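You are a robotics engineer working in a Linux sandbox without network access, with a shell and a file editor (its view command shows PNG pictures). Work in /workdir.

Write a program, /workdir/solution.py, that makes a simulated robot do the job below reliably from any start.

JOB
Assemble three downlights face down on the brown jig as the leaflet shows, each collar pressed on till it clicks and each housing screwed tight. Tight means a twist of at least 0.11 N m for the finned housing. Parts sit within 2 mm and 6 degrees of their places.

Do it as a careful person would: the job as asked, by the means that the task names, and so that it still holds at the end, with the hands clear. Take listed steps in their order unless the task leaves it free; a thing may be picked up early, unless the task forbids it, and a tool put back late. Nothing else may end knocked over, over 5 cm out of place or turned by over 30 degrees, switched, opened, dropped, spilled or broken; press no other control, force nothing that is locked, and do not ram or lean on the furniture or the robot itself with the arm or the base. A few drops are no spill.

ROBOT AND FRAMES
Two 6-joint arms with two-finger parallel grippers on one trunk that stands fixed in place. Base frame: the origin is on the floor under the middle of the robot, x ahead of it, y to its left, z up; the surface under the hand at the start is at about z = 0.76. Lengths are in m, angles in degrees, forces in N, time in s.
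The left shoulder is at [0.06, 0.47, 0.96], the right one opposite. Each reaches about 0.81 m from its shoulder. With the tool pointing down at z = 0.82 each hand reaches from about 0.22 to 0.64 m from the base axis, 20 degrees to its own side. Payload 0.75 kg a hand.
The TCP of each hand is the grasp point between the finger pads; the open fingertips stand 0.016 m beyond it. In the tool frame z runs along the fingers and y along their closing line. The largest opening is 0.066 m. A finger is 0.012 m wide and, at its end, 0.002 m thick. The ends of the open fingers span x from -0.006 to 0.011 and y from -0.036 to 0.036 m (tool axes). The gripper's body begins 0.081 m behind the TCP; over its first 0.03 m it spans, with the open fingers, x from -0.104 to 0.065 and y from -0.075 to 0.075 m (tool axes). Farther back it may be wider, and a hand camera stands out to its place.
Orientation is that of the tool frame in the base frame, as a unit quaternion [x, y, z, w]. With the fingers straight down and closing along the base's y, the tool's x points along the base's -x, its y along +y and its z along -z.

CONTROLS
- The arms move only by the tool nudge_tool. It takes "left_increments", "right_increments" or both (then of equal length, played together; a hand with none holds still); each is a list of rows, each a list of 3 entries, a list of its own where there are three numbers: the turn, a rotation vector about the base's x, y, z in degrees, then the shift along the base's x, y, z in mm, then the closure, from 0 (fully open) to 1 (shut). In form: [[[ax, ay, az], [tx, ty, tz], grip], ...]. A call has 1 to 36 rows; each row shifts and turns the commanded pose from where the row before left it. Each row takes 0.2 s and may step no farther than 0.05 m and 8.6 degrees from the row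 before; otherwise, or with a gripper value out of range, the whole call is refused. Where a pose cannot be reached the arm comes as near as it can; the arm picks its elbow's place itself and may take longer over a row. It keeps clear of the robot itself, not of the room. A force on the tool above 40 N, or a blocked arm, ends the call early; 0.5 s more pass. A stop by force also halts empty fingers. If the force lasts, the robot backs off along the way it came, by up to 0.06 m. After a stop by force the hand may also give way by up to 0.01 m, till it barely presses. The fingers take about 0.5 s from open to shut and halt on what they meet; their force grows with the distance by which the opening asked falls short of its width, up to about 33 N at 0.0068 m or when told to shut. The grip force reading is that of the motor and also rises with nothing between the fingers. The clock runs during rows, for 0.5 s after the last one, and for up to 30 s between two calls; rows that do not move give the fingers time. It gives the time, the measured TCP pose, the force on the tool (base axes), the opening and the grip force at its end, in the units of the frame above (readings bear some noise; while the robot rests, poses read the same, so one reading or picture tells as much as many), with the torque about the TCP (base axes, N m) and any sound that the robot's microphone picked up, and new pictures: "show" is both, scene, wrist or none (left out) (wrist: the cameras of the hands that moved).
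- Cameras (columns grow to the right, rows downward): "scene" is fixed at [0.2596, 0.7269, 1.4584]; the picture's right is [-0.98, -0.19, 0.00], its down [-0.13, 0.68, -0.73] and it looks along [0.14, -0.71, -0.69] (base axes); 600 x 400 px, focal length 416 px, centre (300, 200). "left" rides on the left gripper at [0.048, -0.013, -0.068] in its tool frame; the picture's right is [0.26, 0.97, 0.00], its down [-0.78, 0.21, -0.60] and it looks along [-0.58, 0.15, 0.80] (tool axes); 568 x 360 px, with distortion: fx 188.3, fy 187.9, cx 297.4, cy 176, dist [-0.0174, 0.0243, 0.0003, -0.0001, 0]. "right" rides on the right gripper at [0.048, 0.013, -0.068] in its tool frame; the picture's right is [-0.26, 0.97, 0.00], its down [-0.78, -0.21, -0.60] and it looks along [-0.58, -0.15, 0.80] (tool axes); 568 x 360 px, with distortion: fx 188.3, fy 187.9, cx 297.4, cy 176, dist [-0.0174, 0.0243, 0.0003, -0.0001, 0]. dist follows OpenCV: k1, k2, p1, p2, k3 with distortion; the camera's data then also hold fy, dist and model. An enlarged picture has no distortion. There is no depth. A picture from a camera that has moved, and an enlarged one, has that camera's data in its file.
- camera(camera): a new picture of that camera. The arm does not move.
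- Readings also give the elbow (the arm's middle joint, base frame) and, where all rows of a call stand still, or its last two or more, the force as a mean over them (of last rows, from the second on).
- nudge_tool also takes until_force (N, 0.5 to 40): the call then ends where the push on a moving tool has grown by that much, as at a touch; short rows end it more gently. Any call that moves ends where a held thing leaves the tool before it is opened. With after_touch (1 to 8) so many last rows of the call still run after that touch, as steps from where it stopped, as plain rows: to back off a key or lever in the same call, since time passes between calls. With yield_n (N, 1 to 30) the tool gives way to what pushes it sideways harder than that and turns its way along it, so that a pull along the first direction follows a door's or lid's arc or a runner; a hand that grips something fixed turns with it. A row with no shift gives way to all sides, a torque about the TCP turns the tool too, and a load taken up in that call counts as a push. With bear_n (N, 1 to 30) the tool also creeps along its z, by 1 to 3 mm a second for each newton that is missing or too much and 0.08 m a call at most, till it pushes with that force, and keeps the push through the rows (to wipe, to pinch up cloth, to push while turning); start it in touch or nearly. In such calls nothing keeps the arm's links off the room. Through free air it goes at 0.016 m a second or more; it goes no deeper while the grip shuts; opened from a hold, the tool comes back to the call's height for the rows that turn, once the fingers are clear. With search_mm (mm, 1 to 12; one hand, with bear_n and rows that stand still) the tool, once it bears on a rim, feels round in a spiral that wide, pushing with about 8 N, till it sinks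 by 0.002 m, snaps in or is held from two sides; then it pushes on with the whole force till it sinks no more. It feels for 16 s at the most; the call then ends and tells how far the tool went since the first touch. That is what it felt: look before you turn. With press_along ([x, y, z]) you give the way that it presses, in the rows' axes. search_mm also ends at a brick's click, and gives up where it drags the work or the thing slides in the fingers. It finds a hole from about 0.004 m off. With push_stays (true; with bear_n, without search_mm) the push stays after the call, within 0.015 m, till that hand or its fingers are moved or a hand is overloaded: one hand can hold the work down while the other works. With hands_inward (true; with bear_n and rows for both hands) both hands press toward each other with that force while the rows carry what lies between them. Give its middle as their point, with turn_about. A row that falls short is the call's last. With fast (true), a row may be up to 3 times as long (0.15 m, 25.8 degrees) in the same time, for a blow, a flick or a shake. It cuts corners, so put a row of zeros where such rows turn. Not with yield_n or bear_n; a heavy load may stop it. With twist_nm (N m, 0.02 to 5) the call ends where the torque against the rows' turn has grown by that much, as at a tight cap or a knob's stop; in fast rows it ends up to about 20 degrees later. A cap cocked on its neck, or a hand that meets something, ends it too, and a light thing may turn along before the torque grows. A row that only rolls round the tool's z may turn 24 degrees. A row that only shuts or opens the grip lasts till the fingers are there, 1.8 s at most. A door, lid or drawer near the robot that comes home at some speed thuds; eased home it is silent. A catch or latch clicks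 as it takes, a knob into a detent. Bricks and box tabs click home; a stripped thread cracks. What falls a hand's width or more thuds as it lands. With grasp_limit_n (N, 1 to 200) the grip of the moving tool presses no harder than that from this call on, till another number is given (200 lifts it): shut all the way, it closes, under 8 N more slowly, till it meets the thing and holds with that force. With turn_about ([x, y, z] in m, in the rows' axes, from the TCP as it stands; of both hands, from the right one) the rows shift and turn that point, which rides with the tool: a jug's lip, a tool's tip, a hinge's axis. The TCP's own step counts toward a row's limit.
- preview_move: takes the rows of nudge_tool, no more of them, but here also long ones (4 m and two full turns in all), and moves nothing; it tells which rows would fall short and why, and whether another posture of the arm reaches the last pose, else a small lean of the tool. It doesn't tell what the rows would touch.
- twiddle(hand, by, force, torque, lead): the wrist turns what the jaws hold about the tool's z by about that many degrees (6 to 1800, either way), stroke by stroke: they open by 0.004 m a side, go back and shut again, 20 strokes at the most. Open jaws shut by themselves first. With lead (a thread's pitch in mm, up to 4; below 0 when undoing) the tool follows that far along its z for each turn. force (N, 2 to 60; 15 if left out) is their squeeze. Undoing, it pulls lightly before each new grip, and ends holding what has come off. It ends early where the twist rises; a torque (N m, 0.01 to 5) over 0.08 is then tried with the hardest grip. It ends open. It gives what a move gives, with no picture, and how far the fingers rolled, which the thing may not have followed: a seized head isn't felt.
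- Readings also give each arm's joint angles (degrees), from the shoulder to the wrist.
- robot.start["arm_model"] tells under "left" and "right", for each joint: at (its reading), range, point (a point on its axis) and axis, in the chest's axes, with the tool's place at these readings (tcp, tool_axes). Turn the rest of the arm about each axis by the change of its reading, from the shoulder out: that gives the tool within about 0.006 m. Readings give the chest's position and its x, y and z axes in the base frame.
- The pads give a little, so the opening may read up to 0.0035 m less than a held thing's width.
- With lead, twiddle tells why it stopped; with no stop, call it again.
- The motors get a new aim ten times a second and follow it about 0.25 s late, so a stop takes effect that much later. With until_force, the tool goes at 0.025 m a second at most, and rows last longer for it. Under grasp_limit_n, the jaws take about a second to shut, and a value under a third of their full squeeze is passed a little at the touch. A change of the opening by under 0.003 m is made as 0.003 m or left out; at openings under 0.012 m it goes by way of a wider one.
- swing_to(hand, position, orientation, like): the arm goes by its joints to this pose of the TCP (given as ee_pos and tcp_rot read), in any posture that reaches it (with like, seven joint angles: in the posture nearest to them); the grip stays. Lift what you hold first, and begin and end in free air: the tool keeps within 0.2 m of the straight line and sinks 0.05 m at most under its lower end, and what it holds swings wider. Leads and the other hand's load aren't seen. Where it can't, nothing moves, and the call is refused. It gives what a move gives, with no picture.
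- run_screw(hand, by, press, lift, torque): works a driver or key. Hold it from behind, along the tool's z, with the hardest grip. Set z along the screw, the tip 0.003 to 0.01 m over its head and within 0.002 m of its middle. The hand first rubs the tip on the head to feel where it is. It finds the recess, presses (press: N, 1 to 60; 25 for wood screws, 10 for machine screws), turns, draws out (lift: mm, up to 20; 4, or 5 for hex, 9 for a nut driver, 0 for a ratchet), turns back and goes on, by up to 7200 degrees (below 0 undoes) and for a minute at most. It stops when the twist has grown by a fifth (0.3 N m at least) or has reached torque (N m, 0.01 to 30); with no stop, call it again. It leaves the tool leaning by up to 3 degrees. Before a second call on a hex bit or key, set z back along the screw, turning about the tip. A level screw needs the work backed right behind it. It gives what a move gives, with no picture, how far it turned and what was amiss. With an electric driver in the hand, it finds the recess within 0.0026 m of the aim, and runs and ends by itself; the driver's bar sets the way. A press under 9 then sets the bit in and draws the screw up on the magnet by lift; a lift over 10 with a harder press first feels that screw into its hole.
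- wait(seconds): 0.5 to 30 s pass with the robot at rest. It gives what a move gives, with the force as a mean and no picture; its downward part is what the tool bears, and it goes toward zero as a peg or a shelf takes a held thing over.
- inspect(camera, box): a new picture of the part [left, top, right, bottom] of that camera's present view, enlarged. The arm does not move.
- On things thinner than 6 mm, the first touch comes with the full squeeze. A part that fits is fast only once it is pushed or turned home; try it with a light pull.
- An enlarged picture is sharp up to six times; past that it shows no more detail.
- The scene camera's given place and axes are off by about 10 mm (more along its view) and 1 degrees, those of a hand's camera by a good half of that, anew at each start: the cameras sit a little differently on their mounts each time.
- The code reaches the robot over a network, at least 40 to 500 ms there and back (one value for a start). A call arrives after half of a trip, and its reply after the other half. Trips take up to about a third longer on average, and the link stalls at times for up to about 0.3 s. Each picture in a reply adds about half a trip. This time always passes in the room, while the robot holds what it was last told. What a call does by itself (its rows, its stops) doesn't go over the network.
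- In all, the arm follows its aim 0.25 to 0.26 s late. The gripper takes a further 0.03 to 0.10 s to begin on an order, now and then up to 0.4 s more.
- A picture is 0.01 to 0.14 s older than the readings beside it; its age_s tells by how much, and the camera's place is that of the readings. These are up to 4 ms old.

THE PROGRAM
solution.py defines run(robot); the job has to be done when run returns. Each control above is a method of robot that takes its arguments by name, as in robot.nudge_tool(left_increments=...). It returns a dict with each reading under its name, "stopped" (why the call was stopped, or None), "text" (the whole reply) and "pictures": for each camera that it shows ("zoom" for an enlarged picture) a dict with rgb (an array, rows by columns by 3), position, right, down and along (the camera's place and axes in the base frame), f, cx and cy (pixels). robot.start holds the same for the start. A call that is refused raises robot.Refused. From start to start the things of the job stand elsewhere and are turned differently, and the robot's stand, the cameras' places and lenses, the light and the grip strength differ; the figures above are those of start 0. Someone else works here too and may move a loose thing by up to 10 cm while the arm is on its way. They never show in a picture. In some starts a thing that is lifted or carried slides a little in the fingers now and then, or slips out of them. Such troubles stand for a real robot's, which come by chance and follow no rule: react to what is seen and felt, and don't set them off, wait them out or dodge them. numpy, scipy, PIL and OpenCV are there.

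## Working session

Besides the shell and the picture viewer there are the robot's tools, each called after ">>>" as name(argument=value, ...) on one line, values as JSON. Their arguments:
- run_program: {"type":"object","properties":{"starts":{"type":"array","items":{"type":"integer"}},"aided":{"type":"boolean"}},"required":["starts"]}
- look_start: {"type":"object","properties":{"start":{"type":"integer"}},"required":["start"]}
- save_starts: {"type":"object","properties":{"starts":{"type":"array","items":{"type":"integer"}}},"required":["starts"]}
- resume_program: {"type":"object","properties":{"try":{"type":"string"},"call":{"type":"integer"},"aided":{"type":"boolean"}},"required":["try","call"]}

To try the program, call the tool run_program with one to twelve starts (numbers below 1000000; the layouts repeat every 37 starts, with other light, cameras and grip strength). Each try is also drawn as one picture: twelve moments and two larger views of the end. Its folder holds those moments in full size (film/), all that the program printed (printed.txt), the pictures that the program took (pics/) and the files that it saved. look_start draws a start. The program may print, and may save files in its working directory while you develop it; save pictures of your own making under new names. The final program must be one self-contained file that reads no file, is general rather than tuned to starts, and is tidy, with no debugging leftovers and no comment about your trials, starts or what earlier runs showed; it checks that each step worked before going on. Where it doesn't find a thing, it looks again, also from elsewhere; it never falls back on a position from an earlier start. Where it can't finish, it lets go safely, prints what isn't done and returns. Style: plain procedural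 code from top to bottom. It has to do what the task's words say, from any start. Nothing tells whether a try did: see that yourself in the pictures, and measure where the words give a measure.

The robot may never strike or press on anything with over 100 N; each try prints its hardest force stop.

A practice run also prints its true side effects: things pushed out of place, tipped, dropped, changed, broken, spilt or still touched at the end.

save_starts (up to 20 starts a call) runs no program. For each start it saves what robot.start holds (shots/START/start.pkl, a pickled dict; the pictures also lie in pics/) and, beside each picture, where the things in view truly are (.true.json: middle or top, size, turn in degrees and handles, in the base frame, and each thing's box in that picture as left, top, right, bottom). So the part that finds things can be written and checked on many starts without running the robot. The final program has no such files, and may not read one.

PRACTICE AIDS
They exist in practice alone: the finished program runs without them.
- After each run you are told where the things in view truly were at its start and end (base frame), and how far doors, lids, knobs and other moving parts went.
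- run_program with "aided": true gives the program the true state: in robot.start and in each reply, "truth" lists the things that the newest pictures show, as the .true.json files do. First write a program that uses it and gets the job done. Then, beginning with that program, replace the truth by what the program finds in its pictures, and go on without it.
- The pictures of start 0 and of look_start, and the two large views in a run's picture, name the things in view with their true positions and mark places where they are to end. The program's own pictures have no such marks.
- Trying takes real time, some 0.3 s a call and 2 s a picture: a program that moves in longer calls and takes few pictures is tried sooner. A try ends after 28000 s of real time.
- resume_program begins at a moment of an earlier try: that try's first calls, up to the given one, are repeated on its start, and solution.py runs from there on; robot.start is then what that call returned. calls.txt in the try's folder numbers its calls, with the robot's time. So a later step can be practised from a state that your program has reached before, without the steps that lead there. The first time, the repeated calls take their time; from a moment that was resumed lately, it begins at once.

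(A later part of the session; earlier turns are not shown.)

```bash
cd /workdir && sed -n 420,800p solution.py
```

```text
def relax(robot, arm):
    """Commands the arm to stay where it is without pushing; later rows build on this command."""
    command = command_for(arm, arm['q'])
    try:
        note(arm, robot.swing_to(hand=arm['name'], position=command[:3, 3].tolist(),
                                 orientation=Rotation.from_matrix(command[:3, :3]).as_quat().tolist()))
        arm['aim'] = command
    except robot.Refused:
        play(robot, arm, [command])


def drive(robot, arm, commands, **options):
    """Plays commanded poses; where the robot has changed the command itself, it is set anew."""
    reply = play(robot, arm, commands, **options)
    if reply['stopped'] or 'bear_n' in options:
        arm['aim'] = forward(arm['shoulder'], arm['q'])[0]
        relax(robot, arm)
    return reply


def set_fingers(robot, arm, opening):
    arm['opening'] = float(np.clip(opening, 0, OPEN))
    drive(robot, arm, [arm['aim']])


def follow(robot, arm, poses, **options):
    """Takes the tool through true poses, one to a row, with the joints' sag and friction made up for."""
    commands, way, before = [], np.zeros(6), arm['q']
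    for pose in poses:
        q = joints_for(arm, pose)
        way, before = np.clip(way + (q - before) / (0.1 * DEG), -1, 1), q
        commands.append(command_for(arm, q, way))
    arm['parked'] = False
    reply = drive(robot, arm, commands + commands[-1:], **options)
    return reply


def bearing(arm, point):
    """Heading from the arm's shoulder to a point."""
    return np.arctan2(point[1] - arm['shoulder'][1], point[0] - arm['shoulder'][0])


def between(arm, start, end, shares):
    """Poses on the way from start to end: the wrist goes straight, and the hand turns evenly against the arm."""
    first, last = (pose[:3, 3] - HAND * pose[:3, 2] for pose in (start, end))
    axes = about_z(-bearing(arm, first)) @ start[:3, :3]
    turn = Rotation.from_matrix(axes.T @ about_z(-bearing(arm, last)) @ end[:3, :3]).as_rotvec()
    poses = []
    for share in shares:
        wrist = first + (last - first) * share
        hand = about_z(bearing(arm, wrist)) @ axes @ cv2.Rodrigues(turn * share)[0]
        poses.append(frame(wrist + HAND * hand[:, 2], hand))
    return poses


def ramp(arm, start, end, pace):
    """Poses from start to end, easing in and out, at most pace apart."""
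    poses = between(arm, start, end, np.linspace(0, 1, 5))
    steps = np.array([difference(b, a) for a, b in zip(poses, poses[1:])])
    length = 4 * max(np.linalg.norm(steps[:, :3], axis=1).max() / pace,
                     np.linalg.norm(steps[:, 3:], axis=1).max() / (7.5 * DEG))
    speeds = np.r_[0.4, np.ones(int(length)), 0.6, 0.2]
    return between(arm, start, end, np.cumsum(speeds) / speeds.sum())


def move(robot, arm, *poses, pace=0.04, **options):
    """Takes the tool to one true pose after the other."""
    legs = zip((tool_pose(arm), *poses), poses)
    return follow(robot, arm, [pose for start, end in legs for pose in ramp(arm, start, end, pace)], **options)


def descend(robot, arm, pose):
    """Lowers the tool to a pose; where it misses, it comes down anew and aims off by its miss."""
    goal = pose
    move(robot, arm, goal, pace=0.006)
    for _ in range(4):
        miss = (pose - tool_pose(arm))[:3, 3]
        if np.linalg.norm(miss) < 2 * MM:
            break
        goal = shifted(goal, 0.6 * np.clip(miss, -3 * MM, 3 * MM))
        move(robot, arm, within_reach(arm, shifted(goal, 0.008 * UP)), pace=0.005)
        move(robot, arm, goal, pace=0.005)


def pointing(tip, heading, lean):
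    """The tool pose that has the fingertips' middle at tip."""
    axes = leaning(heading, lean)
    return frame(tip - axes @ [0.003, 0, FINGERTIP], axes)


def strain(arm, pose):
    """A cost for coming near the ends of the joints' ranges or a straight elbow; infinite beyond them."""
    q = joints_for(arm, pose) / DEG
    if not (q[1] < 80.8 and 15 < q[2] < 158 and abs(q[3]) < 115 and 9 < q[4] < 118 and abs(q[5]) < 160):
        return np.inf
    return np.sum(np.maximum([(q[1] - 76) / 2, (42 - q[2]) / 8, (q[2] - 135) / 12, (35 - q[4]) / 10], 0) ** 2)


def within_reach(arm, pose):
    """The pose, drawn toward the shoulder as far as the arm needs it."""
    inward = about_z(bearing(arm, pose[:3, 3] - HAND * pose[:3, 2])) @ [-0.002, 0, 0]
    while joints_for(arm, pose)[2] < 16 * DEG:
        pose = shifted(pose, inward)
    return pose


def go_high(robot, arm, pose):
    """Takes the empty hand to a pose high above the table, lifting it first if it is low."""
    here = tool_pose(arm)
    lift = [within_reach(arm, shifted(here, (0.89 - here[2, 3]) * UP))] if here[2, 3] < 0.88 else []
    move(robot, arm, *lift, within_reach(arm, pose))


def park(robot, arm):
    """Takes the hand to the front of its own shoulder, out of the other's way."""
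    if not arm['parked']:
        go_high(robot, arm, pointing(arm['shoulder'] + [0.27, 0, 0.02], 0, 0))
        arm['parked'] = True


# ---------------------------------------------------------------- looking

WHOLE = (0, 0, 568, 360)


def look(robot, arm, box):
    """A picture of the hand's camera with its true pose and with the fingers masked out.

    It is taken anew while the arm is still coming to rest.
    """
    for _ in range(3):
        before = tool_pose(arm)
        picture = robot.inspect(camera=arm['name'], box=[int(edge) for edge in box])['pictures']['zoom']
        arm['q'] = backward(arm['shoulder'], stated_camera(picture) @ inverse(arm['stated mount']))
        if np.linalg.norm((tool_pose(arm) - before)[:3, 3]) < 1.3 * MM:
            break
    rgb = np.asarray(picture['rgb'])
    view = {'rgb': rgb, 'f': picture['f'], 'centre': np.array([picture['cx'], picture['cy']]), 'q': arm['q'],
            'image': smooth(rgb, 0.8), 'directions': edge_directions(smooth(rgb, 1.4), 0.1)}
    return place_view(view, arm)


def place_view(view, arm):
    """Gives a view the poses that the arm's calibration implies, and its mask."""
    view['tool'] = tool_pose(arm, view['q'])
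    view['camera'] = view['tool'] @ arm['mount']
    view['free'] = np.pad(np.ones(np.subtract(view['rgb'].shape[:2], 4), np.uint8), 2)
    for side in (-1, 1):
        pixels = project(view, apply(view['tool'], finger_corners(arm['width'], side)))[0]
        hull = cv2.convexHull(np.clip(pixels, -2e4, 2e4).astype(np.int32))
        cv2.fillConvexPoly(view['free'], hull, 0)
        cv2.polylines(view['free'], [hull], True, 0, int(3 + view['f'] / 70))
    return view


def look_at(robot, arm, points):
    """An enlarged picture that holds all of these world points."""
    whole = {'camera': tool_pose(arm) @ arm['mount'], 'f': 188.0, 'centre': np.array([297.0, 176.0])}
    pixels = np.clip(project(whole, points)[0], 0, [568, 360])
    low, high = pixels.min(0), pixels.max(0)
    half = np.array([284, 180]) * np.clip(((high - low + 8) / [568, 360]).max(), 0.25, 1)
    middle = np.clip((low + high) / 2, half, [568, 360] - half)
    return look(robot, arm, np.r_[middle - half, middle + half])


def on_plane(view, pixels, height):
    """The world points at this height that the pixels show."""
    rays = np.c_[(pixels - view['centre']) / view['f'], np.ones(len(pixels))] @ view['camera'][:3, :3].T
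    return view['camera'][:3, 3] + rays * ((height - view['camera'][2, 3]) / np.minimum(rays[:, 2:], -1e-3))


# ---------------------------------------------------------------- finding the jig and calibrating on it

CALIBRATION_VIEWS = (  # station (1 is the one nearest to the arm), heading from the radial, lean, tip height
    (0.6, 0, 12, 0.92), (1, -45, 8, 0.87), (1, 50, 8, 0.87), (0.7, 35, 28, 0.86), (0.7, -40, 28, 0.86),
    (0, 0, 32, 0.86), (1, 0, -5, 0.86), (0, -20, 20, 0.87), (0, 25, 22, 0.87))
CALIBRATION_BOX = (127, 0, 467, 215)


def fit_fingers(view):
    """The gripper's pose as this view has it, from the outline of the open fingers."""
    dark = cv2.GaussianBlur(np.clip(view['rgb'].max(2), 45, 85).astype(np.float32), (0, 0), view['f'] / 160)
    dark = np.dstack([dark / 12] * 3)
    bare = {**view, 'free': np.pad(np.ones(np.subtract(dark.shape[:2], 4), np.uint8), 2)}
    rough = {**bare, 'image': dark, 'directions': edge_directions(dark, 0.1)}
    shape = finger_shape(OPEN)
    shifts = shift_grid(13, 13, 1, 13) @ view['camera'][:3, :3].T
    start = shifted(view['tool'], shifts[match(rough, shape, view['tool'], shifts)[0].argmax()])
    slack = np.repeat([20 * MM, 3 * DEG], 3)
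    start = refine(rough, shape, view['tool'], slack, (12, 7, 4), start=start)['pose']
    return refine(bare, shape, view['tool'], slack, (2.5, 1.5), start=start)


def brown_patch(view, middle, margin):
    """The pixels of the largest brown patch that lies within margin of a jig with this middle."""
    red, green, blue = np.moveaxis(cv2.GaussianBlur(view['rgb'], (0, 0), 1).astype(np.float32), 2, 0)
    brown = (red > 1.25 * green + 3) & (red > 1.4 * blue) & (red > 40)
    places = on_plane(view, np.argwhere(brown)[:, ::-1], TABLE + JIG_TOP * MM)
    brown[brown] = (np.abs(places - middle)[:, :2] < np.array([-JIG_NEAR, JIG_END]) * MM + margin).all(1)
    count, labels, stats, _ = cv2.connectedComponentsWithStats(brown.astype(np.uint8))
    if count < 2 or stats[1:, cv2.CC_STAT_AREA].max() < 800:
        return None
    return np.argwhere(labels == 1 + stats[1:, cv2.CC_STAT_AREA].argmax())[:, ::-1]


def fit_jig(view, guess, margin):
    """The jig's pose as this view has it, given that it lies within margin of the guess."""
    board = brown_patch(view, guess[:3, 3], margin)
    if board is None:
        return {'share': 0.0}
    filled = np.zeros(view['rgb'].shape, np.float32)
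    cv2.fillConvexPoly(filled, cv2.convexHull(board.astype(np.int32)), (3, 3, 3))
    rough = {**view, 'image': cv2.GaussianBlur(filled, (0, 0), 1.5)}
    slack = np.array([margin, margin, 0.01, 2 * DEG, 2 * DEG, 4 * DEG])
    outline = jig_shape(apply(inverse(guess), view['camera'][:3, 3]), outline=True)
    fits = []
    for start in (guess, refine(rough, outline, guess, slack, (100, 60, 40, 25, 15, 8))['pose']):
        shape = jig_shape(apply(inverse(start), view['camera'][:3, 3]))
        fits += [refine(view, shape, guess, 4 * slack, reaches, start=start)
                 for reaches in ((12, 8, 5, 3, 2, 1.5), (5, 3, 2, 1.5))]
    return max(fits, key=lambda fit: fit['share'])


def sighting(view, fit, is_jig):
    """A fit with what is needed to compare it with a model of the arm."""
    wobble = np.diag(np.repeat([0.3 * MM, 0.08 * DEG] if is_jig else [0.3 * MM, 0.5 * DEG], 3))
    wobble[:3, 3:] = np.cross(wobble[3:, 3:], fit['pose'][:3, 3] - view['tool'][:3, 3]).T
    weight = np.linalg.inv(np.linalg.cholesky(fit['spread'] + wobble @ wobble.T))
    return {'q': view['q'], 'camera': view['camera'], 'pose': fit['pose'], 'weight': weight, 'is_jig': is_jig}


def solve_errors(arm, sightings, jig):
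    """Finds the joint offsets, base shift and camera mount that explain the sightings; returns the misfit."""
    stated = arm['stated mount']
    slack = np.r_[np.array([3, 0.7, 0.7, 2.5, 2.5, 2.5]) * DEG, 0.03, 0.03, 0.01, np.repeat([6 * MM, 0.7 * DEG], 3)]

    def misfit(scaled):
        x = scaled * slack
        arm['offsets'], arm['base'] = x[:6], x[6:9]
        arm['mount'] = frame(stated[:3, 3] + x[9:12], cv2.Rodrigues(x[12:])[0] @ stated[:3, :3])
        errors = []
        for seen in sightings:
            in_tool = inverse(tool_pose(arm, seen['q'])) @ jig if seen['is_jig'] else np.eye(4)
            error = seen['weight'] @ difference(seen['camera'] @ inverse(arm['mount']) @ in_tool, seen['pose'])
            errors.append(error / (1 + error @ error / 25) ** 0.25)
        return np.r_[np.ravel(errors), scaled]

    errors = misfit(least_squares(misfit, np.zeros(15), max_nfev=8).x)[:-15].reshape(-1, 6)
    return np.sqrt(np.mean(errors[[seen['is_jig'] for seen in sightings]] ** 2, axis=1))


def sight_jig(arm, view, guess, margin, sightings):
    """Adds what a view shows of the fingers and the jig to the sightings; tells whether the jig was there."""
    fingers = fit_fingers(view)
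    if fingers['share'] > 0.8:
        sightings.append(sighting(view, fingers, False))
        arm['mount'] = inverse(fingers['pose']) @ view['camera']
    board = fit_jig(place_view(view, arm), guess, margin)
    if board['share'] > 0.65:
        sightings.append(sighting(view, board, True))
    return board['share'] > 0.65


def calibrate(robot, arm, jig):
    """Finds the jig (unless it is known) and, on it, the arm's errors. Returns the jig's pose or None."""
    sightings = []
    middle = AHEAD if jig is None else jig[:3, 3]
    for back, aside in ((0.13, 0), (0.11, 0), (0.16, 0), (0.08, 0.15), (0.12, 0), (0.12, -0.15), (0.12, 0)):
        heading = bearing(arm, middle) / 3
        tip = middle + about_z(heading) @ [-back, aside, 0.21]
        move(robot, arm, within_reach(arm, pointing(tip, heading, 14 * DEG)))
        view = look(robot, arm, WHOLE)
        board = brown_patch(view, middle, [0.1, 0.25])
        if board is None:
            continue
        places = on_plane(view, board, TABLE + JIG_TOP * MM)
        seen = np.r_[np.percentile(places[:, :2], [1, 99], axis=0).mean(0), TABLE]
        centred, middle = np.linalg.norm(seen - middle) < 0.06, seen if jig is None else middle
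        if (centred or jig is not None) and sight_jig(arm, view, frame(middle), 0.06, sightings):
            break
    else:
        return None
    if jig is None:
        jig = frame([*sightings[-1]['pose'][:2, 3], TABLE])
    solve_errors(arm, sightings, jig)
    for station, turn, lean, height in CALIBRATION_VIEWS:
        tip = np.r_[jig[:2, 3] + [0, station * arm['side'] * PITCH * MM], height]
        move(robot, arm, within_reach(arm, pointing(tip, bearing(arm, tip) + turn * DEG, lean * DEG)))
        sight_jig(arm, look(robot, arm, CALIBRATION_BOX), jig, 0.04, sightings)
        misfits = solve_errors(arm, sightings, jig)
    return jig if (misfits < 2).sum() >= 5 else None


# ---------------------------------------------------------------- finding the parts and the leaflet

SURVEY_BOX = (117, 0, 477, 228)
# A kind's edges may also be found on the kinds before it, so those are told first. With the least score.
LEAST_SCORES = {'ring': 0.57, 'housing': 0.42, 'bowl': 0.74, 'collar': 0.68, 'led': 0.76, 'lens': 0.76}


def station_pose(world, station):
    return shifted(world['jig'], [0, station * PITCH * MM, 0])


def grounded(world, places):
    """The places at the height of the table or, where it lies under them, of the jig."""
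    x, y, _ = (places - world['jig'][:3, 3]).T / MM
    on_jig = (x > JIG_NEAR) & (x < JIG_FAR) & (np.abs(y) < JIG_END)
    return np.c_[places[:, :2], TABLE + on_jig * JIG_TOP * MM]


def take_arm(robot, world, side):
    """The arm of this side, with the other one out of its way."""
    park(robot, world['arms'][-side])
    return world['arms'][side]


def viewpoint(arm, place, turn):
    """A pose high above the table from which the camera has this place in the middle of its picture."""
    heading = bearing(arm, place) / 2 + turn
    for lean in np.arange(0, 36, 5) * DEG:
        back = 0.27 * np.tan(lean + 0.2) - 0.05 - 0.06 * np.sin(lean)
        pose = pointing(place + about_z(heading) @ [-back, 0, 0.19], heading, lean)
        if np.isfinite(strain(arm, pose)):
            break
    return pose


def look_over(robot, world, places, turn=0.0):
    """Views of these places on the table, each by the arm of its side."""
    views = []
    for x, y in places:
        arm = take_arm(robot, world, 1 if y > 0 else -1)
        if arm['opening'] < OPEN:
            set_fingers(robot, arm, OPEN)
        go_high(robot, arm, viewpoint(arm, np.array([np.clip(x, 0.26, 0.68), y, TABLE]), turn))
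        views.append(look(robot, arm, SURVEY_BOX))
    return views


def table_grid(world, shift=0.0):
    """Places whose views cover the table, in a serpentine."""
    rows = world['jig'][1, 3] + (np.arange(-2.5, 3) + shift) * 0.18
    return [(x, y) for k, y in enumerate(rows) for x in (0.28, 0.41, 0.54, 0.67)[::1 if k % 2 else -1]]


def candidates(world, view, kind):
    """Scores and places of whatever in a view might be a part of this kind."""
    eye, shape = view['camera'][:3, 3], SHAPES[kind]
    tiles = grounded(world, eye + shift_grid(320, 320, 40))
    tiles = tiles[(np.abs(tiles[:, 0] - 0.49) < 0.31) & (np.linalg.norm(tiles - eye, axis=1) < 0.44)]
    busy = cv2.blur((np.linalg.norm(view['directions'], axis=2) > 0.7) * view['free'].astype(np.float32), (41, 41))
    shifts, found = shift_grid(20, 20, 2), []
    for tile in tiles[sample(busy, project(view, tiles + shape['top'] * UP)[0]) > 0.03]:
        scores = match(view, shape, frame(tile), shifts)[0]
        if scores.max() > 0.75 * LEAST_SCORES[kind]:
            found.append((scores.max(), tile + shifts[scores.argmax()]))
    return found


def assess(views, kind, place):
    """How well the views bear out a part of this kind near a place: score, weight of the views, and place."""
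    shape, shifts = SHAPES[kind], shift_grid(4, 4, 1)
    scores, weights, places = [0.0], [0.02], [place]
    for view in views:
        distance = np.linalg.norm(view['camera'][:3, 3] - place)
        top = project(view, place[None] + shape['top'] * UP)[0]
        if distance < 0.46 and sample(view['free'], top)[0]:
            agreement, seen = match(view, shape, frame(place), shifts)
            best = agreement.argmax()
            scores.append(agreement[best])
            weights.append(seen[best] ** 4 * (0.3 / distance) ** 3)
            places.append(place + shifts[best])
    return np.average(scores, 0, weights), sum(weights), np.average(places, 0, weights)


def turned_to_ears(views, pose, step, doubt):
    """A ring's pose, which may be so many mm off, turned in steps to where the views show its ears."""
    ears, shifts = make_shape(EARS), shift_grid(doubt, doubt, 1)
    views = [view for view in views if np.linalg.norm((view['camera'] - pose)[:3, 3]) < 0.42]
    poses = [pose @ frame(turn=spin * UP) for spin in np.arange(-np.pi / 2, np.pi / 2, step)]
```

```bash
cd /workdir && sed -n 800,1170p solution.py
```

```text
    poses = [pose @ frame(turn=spin * UP) for spin in np.arange(-np.pi / 2, np.pi / 2, step)]
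    return max(poses, key=lambda pose: sum(np.prod(match(view, ears, pose, shifts), 0).max() for view in views))


def is_vacant(world, kind, place):
    """Whether a part of this kind could lie here, given the stations and the parts that are known."""
    taken = [(station_pose(world, k), 0.03) for k in (-1, 0, 1)]
    taken += [(part['pose'], SHAPES[part['kind']]['radius']) for part in world['parts'] if part['pose'] is not None]
    return all(np.linalg.norm(pose[:2, 3] - place[:2]) > radius + SHAPES[kind]['radius'] - 0.008
               for pose, radius in taken)


def find_parts(world, views):
    """Forgets the loose parts that the views show to be gone, and finds places for the missing ones."""
    for part in world['parts']:
        if part['pose'] is not None and part['station'] is None:
            score, weight, _ = assess(views, part['kind'], part['pose'][:3, 3])
            if weight > 0.6 and score < LEAST_SCORES[part['kind']] - 0.15:
                part['pose'] = None
    for kind, least in LEAST_SCORES.items():
        missing = [part for part in world['parts'] if part['kind'] == kind and part['pose'] is None]
        if not missing:
            continue
        places = []
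        for _, place in sorted((one for view in views for one in candidates(world, view, kind)), key=lambda c: -c[0]):
            if is_vacant(world, kind, place) and all(np.linalg.norm(place - other) > 0.005 for other in places):
                places.append(place)
        for score, _, place in sorted((assess(views, kind, place) for place in places), key=lambda a: -a[0]):
            if missing and score > least and is_vacant(world, kind, place):
                pose = frame(place)
                missing.pop()['pose'] = turned_to_ears(views, pose, 3 * DEG, 3) if kind == 'ring' else pose


def find_leaflet(world, views):
    """The pose of the middle of the leaflet's foot."""
    shifts, best = shift_grid(60, 260, 3), (-1, None)
    views = [view for view in views if view['camera'][0, 3] > 0.3]
    for yaw in np.arange(-6, 7, 2) * DEG:
        guess = frame(world['jig'][:3, 3] + [0.16, 0.1, 0], yaw * UP)
        agreement, seen = np.stack([match(view, LEAFLET_SHAPE, guess, shifts) for view in views], 1)
        scores = (agreement * (0.2 + 0.8 * seen)).sum(0) / (seen.sum(0) + 0.5)
        if scores.max() > best[0]:
            best = scores.max(), shifted(guess, shifts[scores.argmax()])
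    return best[1]


def seat_pose(world, kind, station):
    """Where a part belongs at a station, with a ring's ears along the jig."""
    return station_pose(world, station) @ frame(PARTS[kind]['seat'] * MM * UP, np.pi / 2 * UP)


def stacked(world, station):
    """The shapes and poses of the parts at a station, by their kinds."""
    return {part['kind']: (SHAPES[part['kind']], part['pose']) for part in world['parts'] if part['station'] == station}


def search(robot, world, part):
    """Looks for a missing part around where it was last seen, then over the whole table from other sides."""
    print(f'The {part["kind"]} is missing and is looked for.')
    x, y = part['last seen'][:2]
    nearby = [(x, y), (x + 0.09, y + 0.08), (x - 0.09, y + 0.08), (x - 0.09, y - 0.08), (x + 0.09, y - 0.08)]
    for places, turn in ((nearby, 0), (table_grid(world, 0.3), 20), (table_grid(world, -0.3), -20)):
        find_parts(world, look_over(robot, world, places, turn * DEG))
        for station in (-1, 0, 1):
            seat = seat_pose(world, part['kind'], station)
            if (part['pose'] is None and part['guesses'] < 2 and part['kind'] not in stacked(world, station)
                    and np.linalg.norm(seat[:2, 3] - (x, y)) < 0.04):
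                part['pose'], part['guesses'] = seat, part['guesses'] + 1
        if part['pose'] is not None:
            return True
    return False


# ---------------------------------------------------------------- keeping clear and choosing grips

HEADINGS = np.arange(-180, 180, 10) * DEG
LEANS = np.array([0, 8, 15, 21, 27, 32, 36, 40, 43, 46, 50, 54]) * DEG
HARD, BLOCKED = 14, 100  # costs of a grip that is better avoided, and of one that touches something
PAD_EDGE = 7.8 * MM


def box_points(xs, ys, zs):
    return np.stack(np.meshgrid(xs, ys, zs), -1).reshape(-1, 3) * MM


BODY = np.vstack([box_points(np.linspace(-107, 68, 7), np.linspace(-78, 78, 7), [-78]),
                  box_points([27, 48], np.linspace(-38, 38, 5), [-58]),
                  box_points([62], np.linspace(-38, 38, 5), [-68]),
                  box_points([-107, 68], [-78, 0, 78], [-125]), box_points([-55, 55], [-55, 55], [-170, -220])])


def finger_points(opening):
    """Points along the edges of both fingers, in the tool frame."""
    shares = np.array([0, 0.08, 0.17, 0.28, 0.4, 0.55, 0.75, 1, 1.3])[:, None, None]
    corners = [finger_corners(opening, side) for side in (-1, 1)]
    return np.vstack([(block[:4] + shares * (block[4:] - block[:4])).reshape(-1, 3) for block in corners])


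def posts(world, apart_from=None):
    """Upright cylinders (x, y, top, radius) for the parts, pins and bosses, without those around a given axis."""
    pins = [(x, y, PIN_TOP, 3.5) for x, y in PINS] + [(0, 0, BOSS[1], BOSS[0] + 1)]
    things = [(station_pose(world, k), pins) for k in (-1, 0, 1)]
    for part in world['parts']:
        if part['pose'] is not None:
            shape = SHAPES[part['kind']]
            things.append((part['pose'], [(0, 0, 3, 35.5), (0, 0, 13, 24.7), (-38.5, 0, 11, 6.5), (38.5, 0, 11, 6.5)]
                           if part['kind'] == 'ring' else [(0, 0, shape['top'] / MM, shape['radius'] / MM)]))
    rows = np.vstack([np.c_[apply(pose, np.array(own)[:, :3] * MM), np.array(own)[:, 3] * MM] for pose, own in things])
    return rows if apart_from is None else rows[np.linalg.norm(rows[:, :2] - apart_from[:2], axis=1) > 0.005]


def gaps(world, cylinders, points):
    """The least distance of the points from each of the cylinders, from the jig's board and from the leaflet."""
    aside = np.linalg.norm(points[:, None, :2] - cylinders[:, :2], axis=2) - cylinders[:, 3]
    x, y, z = (points - world['jig'][:3, 3]).T / MM
    board = np.max([JIG_NEAR - x, x - JIG_FAR, np.abs(y) - JIG_END, z - JIG_TOP], 0).min() * MM
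    x, y, z = apply(inverse(world['leaflet']), points).T / MM
    in_front = z * np.cos(LEAFLET_SLOPE) - x * np.sin(LEAFLET_SLOPE)
    sheet = (np.max([in_front, np.abs(y) - LEAFLET_HALF, z - LEAFLET_TOP], 0).min() - 4) * MM
    return np.r_[np.maximum(aside, points[:, 2:] - cylinders[:, 2]).min(0), board, sheet]


def grip_opening(kind):
    return min(OPEN, (PARTS[kind]['width'] + 11) * MM)


def grip_pose(kind, place, heading, lean):
    """The tool pose that holds a part of this kind standing at place."""
    axes, pad = leaning(heading, lean), (3 + 6 * np.sin(lean)) * MM
    height = PARTS[kind]['hold'] * MM + (PAD_EDGE - pad) * np.sin(lean)
    return frame(place + height * UP - axes @ [pad, 0, FINGERTIP], axes)


def grip_costs(world, arm, kind, place, care=1.0):
    """For each heading and lean, how awkward it is to hold a part at this place; infinite beyond reach.

    The more care the work there takes, the more a lean counts. So does a side from which it was hard to see.
    """
    costs = np.full((len(HEADINGS), len(LEANS)), np.inf)
    cylinders = posts(world, apart_from=place)
    cylinders = cylinders[np.linalg.norm(cylinders[:, :2] - place[:2], axis=1) < 0.22]
    hand = np.vstack([BODY, finger_points(grip_opening(kind))])
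    poor = [unit(eye - spot) for seen, spot, eye in world['poor views']
            if seen == kind and np.linalg.norm((spot - place)[:2]) < 0.02]
    for (row, column), _ in np.ndenumerate(costs):
        turn, lean = wrap(HEADINGS[row] - bearing(arm, place)), LEANS[column]
        if abs(turn) > 88 * DEG:
            continue
        pose = grip_pose(kind, place, HEADINGS[row], lean)
        cost = strain(arm, pose)
        if np.isfinite(cost):
            points = apply(pose, hand)
            room = np.r_[gaps(world, cylinders, points), points[:len(BODY), 2].min() - TABLE] / MM
            crowding = (np.clip(9 - room, 0, 12) / 3) ** 2 + HARD * (room < 1) + BLOCKED * (room < -1.5)
            side = unit((pose @ arm['mount'])[:3, 3] - place)
            cost += crowding.sum() + sum(7 * np.exp(-(np.linalg.norm(side - other) / 0.3) ** 2) for other in poor)
            costs[row, column] = cost + care * (lean / (18 * DEG)) ** 2 + (turn / (70 * DEG)) ** 2
    return costs


def best_grip(costs):
    """The cheapest heading and lean."""
    row, column = np.unravel_index(costs.argmin(), costs.shape)
    return HEADINGS[row], LEANS[column]


def best_carry(arm, taking, leaving, turn=None):
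    """The cheapest way for an arm to take and leave a part at one lean, given both places' grip costs.

    A ring has to be turned by a given angle on the way, give or take half a turn.
    """
    total = taking[:, None] + leaving[None]
    if turn is not None:
        total[np.abs(wrap(HEADINGS[None] - HEADINGS[:, None] - turn, np.pi)) > 5.1 * DEG] = np.inf
    first, last, column = np.unravel_index(total.argmin(), total.shape)
    return {'cost': total.min(), 'arm': arm, 'heading': HEADINGS[first], 'end heading': HEADINGS[last],
            'lean': LEANS[column]}


def resting_places(world, kind, origin):
    """Some roomy places on the near half of the table for a part that is taken from origin."""
    near = world['jig'][0, 3] - 0.21
    places = np.array([(x, y, TABLE) for x in np.arange(near, 0.47, 0.015) for y in np.arange(-0.2, 0.21, 0.015)])
    cylinders = posts(world, apart_from=origin)
    cylinders[:, 2] = np.inf
    room = np.array([gaps(world, cylinders, place[None]).min() for place in places])
    merit = np.minimum(room, 0.09) - 0.15 * np.abs(places[:, 1]) - 0.15 * places[:, 0]
    chosen = []
    for k in np.argsort(-merit):
        if (room[k] > SHAPES[kind]['radius'] + 0.016 and len(chosen) < 7
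                and all(np.linalg.norm(places[k] - other) > 0.05 for other in chosen + [origin])):
            chosen.append(places[k])
    return chosen


def plan_carry(world, part, station=None):
    """The next carry for a part: to a station, or to a place on the table from where it can go on.

    Without a station it is only to be set aside.
    """
    kind, arms = part['kind'], list(world['arms'].values())
    taking = [grip_costs(world, arm, kind, part['pose'][:3, 3]) for arm in arms]
    carries, detour = [{'cost': np.inf}], 4 + 2 * part['carries']
    if station is not None:
        seat = seat_pose(world, kind, station)
        seating = [grip_costs(world, arm, kind, seat[:3, 3], PARTS[kind]['care']) for arm in arms]
        turn = heading_of(seat) - heading_of(part['pose']) if kind == 'ring' else None
        carries = [{**best_carry(*way, turn), 'place': None} for way in zip(arms, taking, seating)]
        if min(carry['cost'] for carry in carries) < np.min(taking) + np.min(seating) + detour:
            return min(carries, key=lambda carry: carry['cost'])
    for place in resting_places(world, kind, part['pose'][:3, 3]):
        resting = [grip_costs(world, arm, kind, place, care=0.5) for arm in arms]
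        onward = 0 if station is None else min(best_carry(*way)['cost'] for way in zip(arms, resting, seating))
        for arm, take, leave in zip(arms, taking, resting):
            carry = best_carry(arm, take, leave)
            carries.append({**carry, 'cost': carry['cost'] + onward + detour, 'place': place})
    return min(carries, key=lambda carry: carry['cost'])


def loose_parts(world):
    return [part for part in world['parts'] if part['station'] is None and part['pose'] is not None]


def awkwardness(world, part):
    """The cost of the best grip on a part where it lies."""
    return min(grip_costs(world, arm, part['kind'], part['pose'][:3, 3]).min() for arm in world['arms'].values())


def worst_neighbour(world, part):
    """The loose part, if there is one, that makes it hard to grip this one."""
    worst, best = None, awkwardness(world, part) - 4
    for other in loose_parts(world) if best + 4 > HARD else []:
        if other is not part and np.linalg.norm(other['pose'][:3, 3] - part['pose'][:3, 3]) < 0.2:
            cost = awkwardness({**world, 'parts': [one for one in world['parts'] if one is not other]}, part)
            if cost < best and awkwardness(world, other) < BLOCKED:
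                worst, best = other, cost
    return worst


def travel(robot, world, arm, goal):
    """Lifts the hand and what it holds just clear of the things on its way, crosses over, and lowers it to goal."""
    here, cylinders = tool_pose(arm), posts(world)
    hand = np.vstack([BODY, finger_points(max(arm['opening'], arm['width']))])
    if arm['load']:
        reach = 46 if arm['load']['kind'] == 'ring' else SHAPES[arm['load']['kind']]['radius'] / MM
        rim = np.vstack([circle(reach, 0, count=16)[0], circle(reach / 2, 0, count=6)[0]])
        hand = np.vstack([hand, apply(arm['held'], rim)])
    for level in TABLE + np.arange(0.025 if arm['load'] else 0.095, 0.24, 0.01):
        ends = [within_reach(arm, shifted(pose, max(0.0, level - pose[2, 3]) * UP)) for pose in (here, goal)]
        way = [apply(pose, hand) for pose in ramp(arm, *ends, 0.015)]
        if all(min(gaps(world, cylinders, points).min(), points[:, 2].min() - TABLE) > 0.012 for points in way):
            break
    reply = move(robot, arm, *ends, pace=0.03 if arm['load'] else 0.045)
    return reply if reply['stopped'] or ends[1][2, 3] < goal[2, 3] + 0.002 else move(robot, arm, goal, pace=0.015)


# ---------------------------------------------------------------- taking parts and setting them down

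LYING = np.array([3 * MM, 3 * MM, 1.5 * MM, 0.6 * DEG, 0.6 * DEG, 4 * DEG])
FIXED = np.array([1.8 * MM, 1.8 * MM, 1.5 * MM, 0.5 * DEG, 0.5 * DEG, 2 * DEG])
HELD = np.array([1.5 * MM, 1.5 * MM, 1.5 * MM, 2 * DEG, 2 * DEG, 3 * DEG])
LOOSE = np.array([5 * MM, 5 * MM, 5 * MM, 10 * DEG, 10 * DEG, 10 * DEG])


def outline(kind, pose, margin):
    """Points around a part, this many mm clear of it."""
    radius = max(SHAPES[kind]['radius'], np.abs(SHAPES[kind]['points'][:, :2]).max()) / MM + margin
    return apply(pose, np.vstack([circle(radius, z, count=12)[0] for z in (0, SHAPES[kind]['top'] / MM)]))


def station_outline(world, station):
    return outline('ring', seat_pose(world, 'ring', station), 3)


def attitudes(kind, pose, most):
    """The pose tipped about its grip in all directions by up to so much, and a housing also turned by part of a fin."""
    grip = frame(PARTS[kind]['hold'] * MM * UP) if kind in PARTS else np.eye(4)
    tilts = [tilt for tilt in shift_grid(most / DEG, most / DEG, 8) / MM * DEG if np.linalg.norm(tilt) <= most]
    spins = np.arange(-11.25, 11, 2.25 if len(tilts) == 1 else 5.625) * DEG if kind == 'housing' else [0]
    return [pose @ grip @ frame(turn=tilt) @ frame(turn=spin * UP) @ inverse(grip) for tilt in tilts for spin in spins]


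def is_edge_on(view, shape, pose):
    """Whether the eye is so nearly level with a part's top that any straight edge would bear out its rims."""
    return unit(apply(inverse(pose), view['camera'][:3, 3]) - shape['top'] * UP)[2] < np.sin(13 * DEG)


def locate(view, kind, guess, slack, others=()):
    """Searches a view for a part in the neighbourhood of a guess, and fits its pose."""
    shape, camera, reach = SHAPES[kind], view['camera'], 3 * slack[0] / MM
    pixel = np.linalg.norm(guess[:3, 3] - camera[:3, 3]) / view['f'] / MM
    blur = max(1.4, reach / pixel / 22)
    rough = {**view, 'directions': edge_directions(smooth(view['rgb'], blur), 0.14 / blur)}
    layers = np.array([shift_grid(reach, reach, 1.4 * blur * pixel) + [0, 0, depth * reach * MM]
                       for depth in (-0.6, -0.3, 0, 0.3, 0.6)]) @ camera[:3, :3].T
    doubt, starts = 0.01 * ((layers / slack[:3]) ** 2).sum(2), []
    for pose in attitudes(kind, guess, 2.5 * slack[3]):
        scores = match(rough, shape, pose, layers.reshape(-1, 3), others)[0].reshape(doubt.shape) - doubt
        scores -= 0.3 * is_edge_on(view, shape, pose)
        starts += [(row.max(), pose, shifts[row.argmax()]) for row, shifts in zip(scores, layers)]
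    fits = [refine(view, shape, pose, slack, (3 * blur, 2 * blur, 4, 2.5, 1.5), others, shifted(pose, shift))
            for _, pose, shift in sorted(starts, key=lambda start: -start[0])[:6]]
    fit = max(fits, key=lambda fit: fit['share'] - 0.01 * np.sum(((fit['pose'] - guess)[:3, 3] / slack[:3]) ** 2))
    return fit


def sight(world, view, kind, guess, slack):
    """Fits a part's pose in a view, and tells whether it is found and whether it is clear to see.

    A part that isn't plainly where it should be is sought more widely. A poor view is noted, to be avoided.
    """
    fit, plain = locate(view, kind, guess, slack), PARTS[kind]['plain']
    if fit['share'] < plain:
        wide = locate(view, kind, guess, LOOSE)
        if wide['share'] > max(fit['share'] + 0.12, plain - 0.06) and not is_edge_on(view, SHAPES[kind], wide['pose']):
            fit = wide
    fit['found'], fit['clear'] = fit['share'] > plain - 0.22, fit['share'] > plain - 0.1
    if fit['found'] and kind == 'ring':
        fit['pose'] = turned_to_ears([view], fit['pose'], 0.5 * DEG, 0)
    if not fit['clear']:
        world['poor views'].append((kind, guess[:3, 3], view['camera'][:3, 3]))
    return fit


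def lose(part):
    part['last seen'], part['pose'] = part['pose'][:3, 3], None


def clearance(kind):
    """The shift that takes the open fingers from around a part to well above it."""
    return (SHAPES[kind]['top'] + (14 - PARTS[kind]['hold']) * MM) * UP


def rise_clear(robot, arm, kind):
    move(robot, arm, within_reach(arm, shifted(tool_pose(arm), clearance(kind))), pace=0.012)


def let_go(robot, arm):
    """Takes the push off what is held, opens the fingers and lifts them clear."""
    part = arm['load']
    relax(robot, arm)
    part['pose'], arm['load'] = levelled(tool_pose(arm) @ arm['held']), None
    set_fingers(robot, arm, grip_opening(part['kind']) - 2 * MM)
    rise_clear(robot, arm, part['kind'])


def is_gripped(arm, kind):
    return abs(arm['width'] / MM - PARTS[kind]['width']) < 3


def fetch(robot, world, part, carry):
    """Looks closely at a part and grips it, if it still is where the carry was planned from; tells whether it did."""
    arm, kind, planned = carry['arm'], part['kind'], part['pose']
    hold = PARTS[kind]['hold'] * MM * UP

    def above(height):
        place = apply(part['pose'], hold) - hold + height * UP
        return grip_pose(kind, place, carry['heading'], carry['lean'])

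    over = SHAPES[kind]['top'] - hold[2]
    arm['opening'] = grip_opening(kind)
    travel(robot, world, arm, above(over + 0.025))
    for last in (False, True):
        fit = sight(world, look_at(robot, arm, outline(kind, part['pose'], 12)), kind, part['pose'], LYING)
        if not fit['found']:
            lose(part)
            return False
        part['pose'], change = fit['pose'], difference(fit['pose'], planned)
        if np.linalg.norm(change[:2]) > 0.007 or (kind == 'ring' and abs(change[5]) > 7 * DEG):
            return False
        if not last:
```

```bash
cd /workdir && sed -n 1170,1547p solution.py
```

```text
        if not last:
            move(robot, arm, within_reach(arm, above(over + 0.006)), pace=0.006)
    descend(robot, arm, above(0))
    set_fingers(robot, arm, (PARTS[kind]['width'] - 10) * MM)
    arm['load'], arm['held'] = part, inverse(tool_pose(arm)) @ part['pose']
    gripped = is_gripped(arm, kind)
    if gripped:
        arm['held'] = shifted(arm['held'], [0, -apply(arm['held'], hold)[1], 0])
    else:
        print(f'The grip on the {kind} has missed.')
        let_go(robot, arm)
    lose(part)
    return gripped


def still_held(arm):
    """Whether the part is still in the fingers; if it isn't, it is marked as missing around the hand."""
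    part = arm['load']
    if part and not is_gripped(arm, part['kind']):
        part['last seen'], part['guesses'], arm['load'] = tool_pose(arm)[:3, 3], 0, None
        print(f'The {part["kind"]} has slipped out of the fingers.')
    return arm['load'] is not None


def sight_held(robot, world, arm, also=np.zeros((0, 3))):
    """Looks how the part sits in the fingers, and returns the view, which also holds the given points."""
    kind = arm['load']['kind']
    view = look_at(robot, arm, np.vstack([outline(kind, tool_pose(arm) @ arm['held'], 6), also]))
    fit = sight(world, view, kind, view['tool'] @ arm['held'], HELD)
    if fit['found']:
        arm['held'] = inverse(view['tool']) @ fit['pose']
    return view


def facing(arm, place, heading):
    """The pose of the held part that stands level at place while the tool has this heading."""
    closing = inverse(arm['held'])[:2, 1]
    return frame(place, (heading + np.pi / 2 - np.arctan2(closing[1], closing[0])) * UP)


def holding(arm, pose, height=0.0):
    """The tool pose that holds the part this high above a pose."""
    return shifted(pose @ inverse(arm['held']), height * UP)


def set_down(robot, world, carry):
    """Puts the held part down at the carry's place."""
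    arm, part, place = carry['arm'], carry['arm']['load'], carry['place']

    def above(height):
        return holding(arm, facing(arm, place, carry['end heading']), height)

    travel(robot, world, arm, above(0.014))
    if still_held(arm):
        sight_held(robot, world, arm)
        move(robot, arm, above(0.006), above(-0.002), pace=0.003)
    if still_held(arm) and (tool_pose(arm) @ arm['held'])[2, 3] > place[2] + 0.002:
        move(robot, arm, above(-0.006), pace=0.002)
    if still_held(arm):
        let_go(robot, arm)
        part['pose'][2, 3] = place[2]


def put_away(robot, world, arm):
    """Puts the held part on the roomy place that suits its present grip best, else back where it came from."""
    kind = arm['load']['kind']
    column = np.abs(LEANS - np.arccos(np.clip(-arm['held'][2, 2], -1, 1))).argmin()
    places = resting_places(world, kind, tool_pose(arm)[:3, 3]) + [arm['load']['last seen']]
    costs = np.array([grip_costs(world, arm, kind, place)[:, column] for place in places])
    costs[-1] += HARD
    place, row = np.unravel_index(costs.argmin(), costs.shape)
    set_down(robot, world, {'arm': arm, 'place': places[place], 'end heading': HEADINGS[row]})


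def find_seat(world, view, kind, station, pose):
    """Where a view puts the seat of a part that now has this pose, going by the jig or by the ring on it."""
    others = {**stacked(world, station), kind: (SHAPES[kind], pose)}
    base, nominal = ('jig', station_pose(world, station)) if kind == 'ring' else ('ring', others.pop('ring')[1])
    fit = locate(view, base, nominal, FIXED, list(others.values()))
    return shifted(seat_pose(world, kind, station), (fit['pose'] - nominal)[:3, 3] * (fit['share'] > 0.35))


def sight_seat(robot, world, arm, station, heading):
    """Looks at the held part and at the station; returns the seated pose for a tool of about this heading."""
    kind = arm['load']['kind']
    view = sight_held(robot, world, arm, station_outline(world, station))
    return turned_for(arm, find_seat(world, view, kind, station, view['tool'] @ arm['held']), heading)


def turned_for(arm, seat, heading):
    """A seat, turned as far as the held part allows to suit a tool of this heading."""
    free = facing(arm, seat[:3, 3], heading)
    if arm['load']['kind'] != 'ring':
        return free
    return free @ frame(turn=wrap(heading_of(seat) - heading_of(free), np.pi) * UP)


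def standing_off(kind, pose, seat):
    """How high the highest point of a part's foot stands above its seat."""
    return pose[2, 3] - seat[2, 3] + SHAPES[kind]['radius'] * np.linalg.norm(pose[:2, 2])


def insert(robot, world, carry, station):
    """Brings the held part onto its seat at a station; tells whether it got there."""
    arm, heading = carry['arm'], carry['end heading']
    kind = arm['load']['kind']
    free, correction = PARTS[kind]['free'] * MM, np.zeros(3)
    seat = turned_for(arm, seat_pose(world, kind, station), heading)
    travel(robot, world, arm, holding(arm, seat, 0.05 if kind == 'housing' else free + 0.016))
    if still_held(arm):
        move(robot, arm, holding(arm, sight_seat(robot, world, arm, station, heading), free + 0.005), pace=0.005)
    for _ in range(5):
        if not still_held(arm):
            break
        goal = shifted(sight_seat(robot, world, arm, station, heading), correction)
        move(robot, arm, holding(arm, goal, free), holding(arm, goal, -0.002), pace=0.002)
        if not still_held(arm):
            break
        seat = sight_seat(robot, world, arm, station, heading)
        pose = tool_pose(arm) @ arm['held']
        miss = (seat - pose)[:3, 3]
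        if standing_off(kind, pose, seat) < 1.8 * MM:
            return True
        correction += 0.5 * np.clip(miss, -3 * MM, 3 * MM) * [1, 1, np.linalg.norm(miss[:2]) < MM]
        move(robot, arm, shifted(tool_pose(arm), max(free + 0.006 + miss[2], 0.005) * UP), pace=0.005)
    return False


def sight_placed(robot, world, arm, part, station):
    """Looks at a part that stands free at a station, if need be from other sides, till it is clear to see.

    Returns its pose, or None, and its seat as the best view has it.
    """
    kind, fits = part['kind'], []
    over = part['pose'][:3, 3] + clearance(kind)
    for again in (False, True, True, True):
        if again:
            travel(robot, world, arm, grip_pose(kind, over, *best_grip(grip_costs(world, arm, kind, over, care=0.4))))
        view = look_at(robot, arm, np.vstack([outline(kind, part['pose'], 8), station_outline(world, station)]))
        seat = find_seat(world, view, kind, station, part['pose'])
        guess = shifted(part['pose'], (seat - seat_pose(world, kind, station))[:3, 3])
        fits.append({**sight(world, view, kind, guess, HELD), 'seat': seat})
        if fits[-1]['clear']:
            break
    fit = max(fits, key=lambda fit: fit['share'])
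    return fit['pose'] if fit['found'] else None, fit['seat']


def is_seated(robot, world, arm, part, station):
    """Looks whether a part that was let go at a station sits on its seat, and notes where it is."""
    kind = part['kind']
    part['pose'] = frame(seat_pose(world, kind, station)[:3, 3], part['pose'][:3, :3])
    pose, seat = sight_placed(robot, world, arm, part, station)
    if pose is None:
        lose(part)
        return False
    part['pose'] = pose
    aligned = kind != 'ring' or abs(wrap(heading_of(pose) - heading_of(seat), np.pi)) < 5 * DEG
    centred = np.linalg.norm((pose - seat)[:2, 3]) < 2 * MM
    return aligned and centred and -2.5 * MM < standing_off(kind, pose, seat) < 1.6 * MM


def press_home(robot, world, part):
    """Presses a collar down with a fingertip on either side of its nub; tells whether it clicked.

    A leaning hand's tips slide ahead as the wrist gives under the push, so they set down short of the middle.
    """
    place, station = part['pose'][:3, 3], part['station']
    costs = {side: grip_costs(world, arm, 'led', place + COLLAR_SHOULDER * UP) for side, arm in world['arms'].items()}
    side = min(costs, key=lambda side: costs[side].min())
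    heading, lean = best_grip(costs[side])
    arm, axes = take_arm(robot, world, side), leaning(heading, lean)
    touch = axes @ [PAD_EDGE if lean else 0.003, 0, FINGERTIP] + axes[:, 2] * [0.019, 0.019, 0]
    for force in (20, 24, 28):
        travel(robot, world, arm, frame(place + (COLLAR_SHOULDER + 0.025) * UP - touch, axes))
        set_fingers(robot, arm, grip_opening('collar'))
        view = look_at(robot, arm, np.vstack([outline('collar', part['pose'], 5), station_outline(world, station)]))
        top = find_seat(world, view, 'collar', station, part['pose'])[:3, 3] + COLLAR_SHOULDER * UP
        arm['opening'] = 0.023
        move(robot, arm, frame(top + 0.008 * UP - touch, axes), pace=0.005)
        move(robot, arm, frame(top - 0.002 * UP - touch, axes), pace=0.003)
        reply = drive(robot, arm, [arm['aim']] * 10, bear_n=force, press_along=[0, 0, -1])
        move(robot, arm, shifted(tool_pose(arm), 0.022 * UP), pace=0.008)
        if 'snap' in reply['text'] or 'click' in reply['text']:
            return True
    return False


def plan_strokes(world, part):
    """The arm, lean and headings from first to last that turn a housing farthest without strain."""
    best = {'merit': -np.inf}
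    for arm in world['arms'].values():
        costs = grip_costs(world, arm, 'housing', part['pose'][:3, 3])
        for column, lean in enumerate(LEANS):
            for first in range(len(HEADINGS)):
                for count in range(1, 13):
                    merit = 14 * np.log(count) - costs[first - np.arange(count + 1), column].max()
                    if merit > best['merit']:
                        best = {'merit': merit, 'arm': arm, 'lean': lean, 'first': HEADINGS[first],
                                'stroke': count * 10 * DEG}
    return best


def turn_housing(robot, world, plan, part, most):
    """Turns a housing stroke by stroke, clockwise by at most this angle or back by a negative one.

    Returns how far it went, and whether it stopped there against the twist in two strokes running.
    """
    arm, way = plan['arm'], np.sign(most)
    first = plan['first'] if way > 0 else plan['first'] - plan['stroke']

    def arc(start, end, step):
        shares = np.linspace(0, 1, 2 + int(abs(end - start) / step))[1:]
        return [grip_pose('housing', place, start + (end - start) * share, plan['lean']) for share in shares]

    arm['opening'] = OPEN
    travel(robot, world, arm, shifted(grip_pose('housing', part['pose'][:3, 3], first, plan['lean']), 0.035 * UP))
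    view = look_at(robot, arm, outline('housing', part['pose'], 8))
    place = locate(view, 'housing', part['pose'], LYING)['pose'][:3, 3]
    height, total, stops = place[2], 0.0, 0
    move(robot, arm, grip_pose('housing', place, first, plan['lean']), pace=0.008)
    while stops < 2 and abs(total) < abs(most):
        set_fingers(robot, arm, 0.04)
        before = tool_pose(arm)
        reply = follow(robot, arm, arc(first, first - way * plan['stroke'], 5 * DEG), twist_nm=TWIST[way])
        turn = -difference(tool_pose(arm), before)[5]
        total, stops = total + turn, stops + 1 if reply['stopped'] else 0
        place[2] = height - np.clip(total / (2 * np.pi) * THREAD, -SCREW_TRAVEL, SCREW_TRAVEL)
        relax(robot, arm)
        set_fingers(robot, arm, OPEN)
        follow(robot, arm, arc(first - turn, first, 7 * DEG))
    rise_clear(robot, arm, 'housing')
    part['pose'] = levelled(frame(place, part['pose'][:3, :3]))
    return total, stops == 2


def screw_tight(robot, world, part):
    """Screws a housing down till it is tight, and tells whether it is. One that binds on the way is undone."""
    plan = plan_strokes(world, part)
    take_arm(robot, world, plan['arm']['side'])
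    turned_by, tight = turn_housing(robot, world, plan, part, 1500 * DEG)
    pose, seat = sight_placed(robot, world, plan['arm'], part, part['station'])
    if tight and pose is not None and pose[2, 3] < seat[2, 3] - SCREW_TRAVEL + 1.5 * MM:
        return True
    turn_housing(robot, world, plan, part, -abs(turned_by) - 90 * DEG)
    return False


# ---------------------------------------------------------------- the job

FASTENINGS = {'collar': press_home, 'housing': screw_tight}


def take(robot, world, part, carry):
    """Fetches a part for a carry that has been planned; tells whether it is in the fingers."""
    take_arm(robot, world, carry['arm']['side'])
    held = fetch(robot, world, part, carry)
    part['carries'] += held
    return held


def set_aside(robot, world, part):
    """Moves a loose part to a roomy place."""
    for _ in range(3):
        if part['pose'] is None and not search(robot, world, part):
            return
        carry = plan_carry(world, part)
        if carry['cost'] >= BLOCKED:
            return
        if take(robot, world, part, carry):
            return set_down(robot, world, carry)


def clear_the_way(robot, world, kind):
    """Before a step, moves the parts that it would shut in, and those that are in the way of its own."""
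    built = [{'kind': kind, 'pose': seat_pose(world, kind, station), 'station': station} for station in (-1, 0, 1)]
    later = {**world, 'parts': world['parts'] + built}
    for part in loose_parts(world):
        if part['pose'] is None or awkwardness(later, part) < HARD:
            continue
        for _ in range(2):
            neighbour = part['pose'] is not None and worst_neighbour(world, part)
            if neighbour:
                set_aside(robot, world, neighbour)
        if part['pose'] is not None and awkwardness(later, part) > max(HARD, awkwardness(world, part) + 3):
            set_aside(robot, world, part)


def fit_one(robot, world, kind, stations):
    """Fits one part of a kind at one of these stations; returns that station, or None if it didn't work out."""
    loose = [part for part in world['parts'] if part['kind'] == kind and part['station'] is None]
    for _ in range(14):
        if all(part['pose'] is None for part in loose) and not search(robot, world, loose[0]):
            return None
        plans = [(plan_carry(world, part, station), part, station)
                 for part in loose if part['pose'] is not None for station in stations]
        carry, part, station = min(plans, key=lambda plan: plan[0]['cost'])
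        if carry['cost'] >= BLOCKED:
            return None
        arm, loose = carry['arm'], [part]
        if not take(robot, world, part, carry):
            continue
        if carry['place'] is not None:
            set_down(robot, world, carry)
            continue
        if not insert(robot, world, carry, station):
            if still_held(arm):
                print(f'The {kind} does not go onto its seat and is put down for a new grip.')
                put_away(robot, world, arm)
            continue
        let_go(robot, arm)
        stations = [station]
        if not is_seated(robot, world, arm, part, station):
            print(f'The {kind} does not sit right and is fitted anew.')
            continue
        part['station'] = station
        part['pose'] = frame(seat_pose(world, kind, station)[:3, 3], heading_of(part['pose']) * UP)
        if kind not in FASTENINGS or FASTENINGS[kind](robot, world, part):
            return station
        print(f'The {kind} could not be fastened and is fitted anew.')
        part['station'] = None
    return None


def assemble(robot, world):
    """Calibrates, finds the parts, and does each of the leaflet's steps at all stations; ends at one that fails."""
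    arms = world['arms']
    for arm in arms.values():
        relax(robot, arm)
    for side in (1, -1):
        world['jig'] = calibrate(robot, take_arm(robot, world, side), world['jig'])
        if world['jig'] is None:
            return
    views = look_over(robot, world, table_grid(world))
    world['leaflet'] = find_leaflet(world, views)
    find_parts(world, views)
    for part in world['parts']:
        if part['pose'] is None and not search(robot, world, part):
            break
    for kind in PARTS:
        clear_the_way(robot, world, kind)
        stations = [0, 1, -1]
        while stations:
            station = fit_one(robot, world, kind, stations[:1] if kind == 'housing' else stations)
            if station is None:
                return
            stations.remove(station)


def withdraw(robot, world):
    """Puts down whatever is still held, and takes both hands clear."""
    for arm in sorted(world['arms'].values(), key=lambda arm: arm['parked']):
        if still_held(arm):
            put_away(robot, world, arm)
        park(robot, arm)


def report(world):
    """Prints what isn't done."""
    for kind in PARTS:
        missing = sum(part['kind'] == kind and part['station'] is None for part in world['parts'])
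        if missing:
            print(f'Not done: {missing} of 3 of the kind "{kind}" not fitted.')
    if all(part['station'] is not None for part in world['parts']):
        print('All three downlights are assembled.')


def run(robot):
    parts = [{'kind': kind, 'pose': None, 'last seen': AHEAD, 'station': None, 'carries': 0, 'guesses': 0}
             for kind in PARTS for _ in range(3)]
    arms = {1: new_arm(robot.start, 'left'), -1: new_arm(robot.start, 'right')}
    world = {'arms': arms, 'parts': parts, 'jig': None, 'leaflet': None, 'poor views': []}
    for stage in (assemble, withdraw):
        try:
            stage(robot, world)
        except Exception as error:  # whatever ends the work, the hands still have to let go and come clear
            print('The work was broken off:', repr(error))
    report(world)
```

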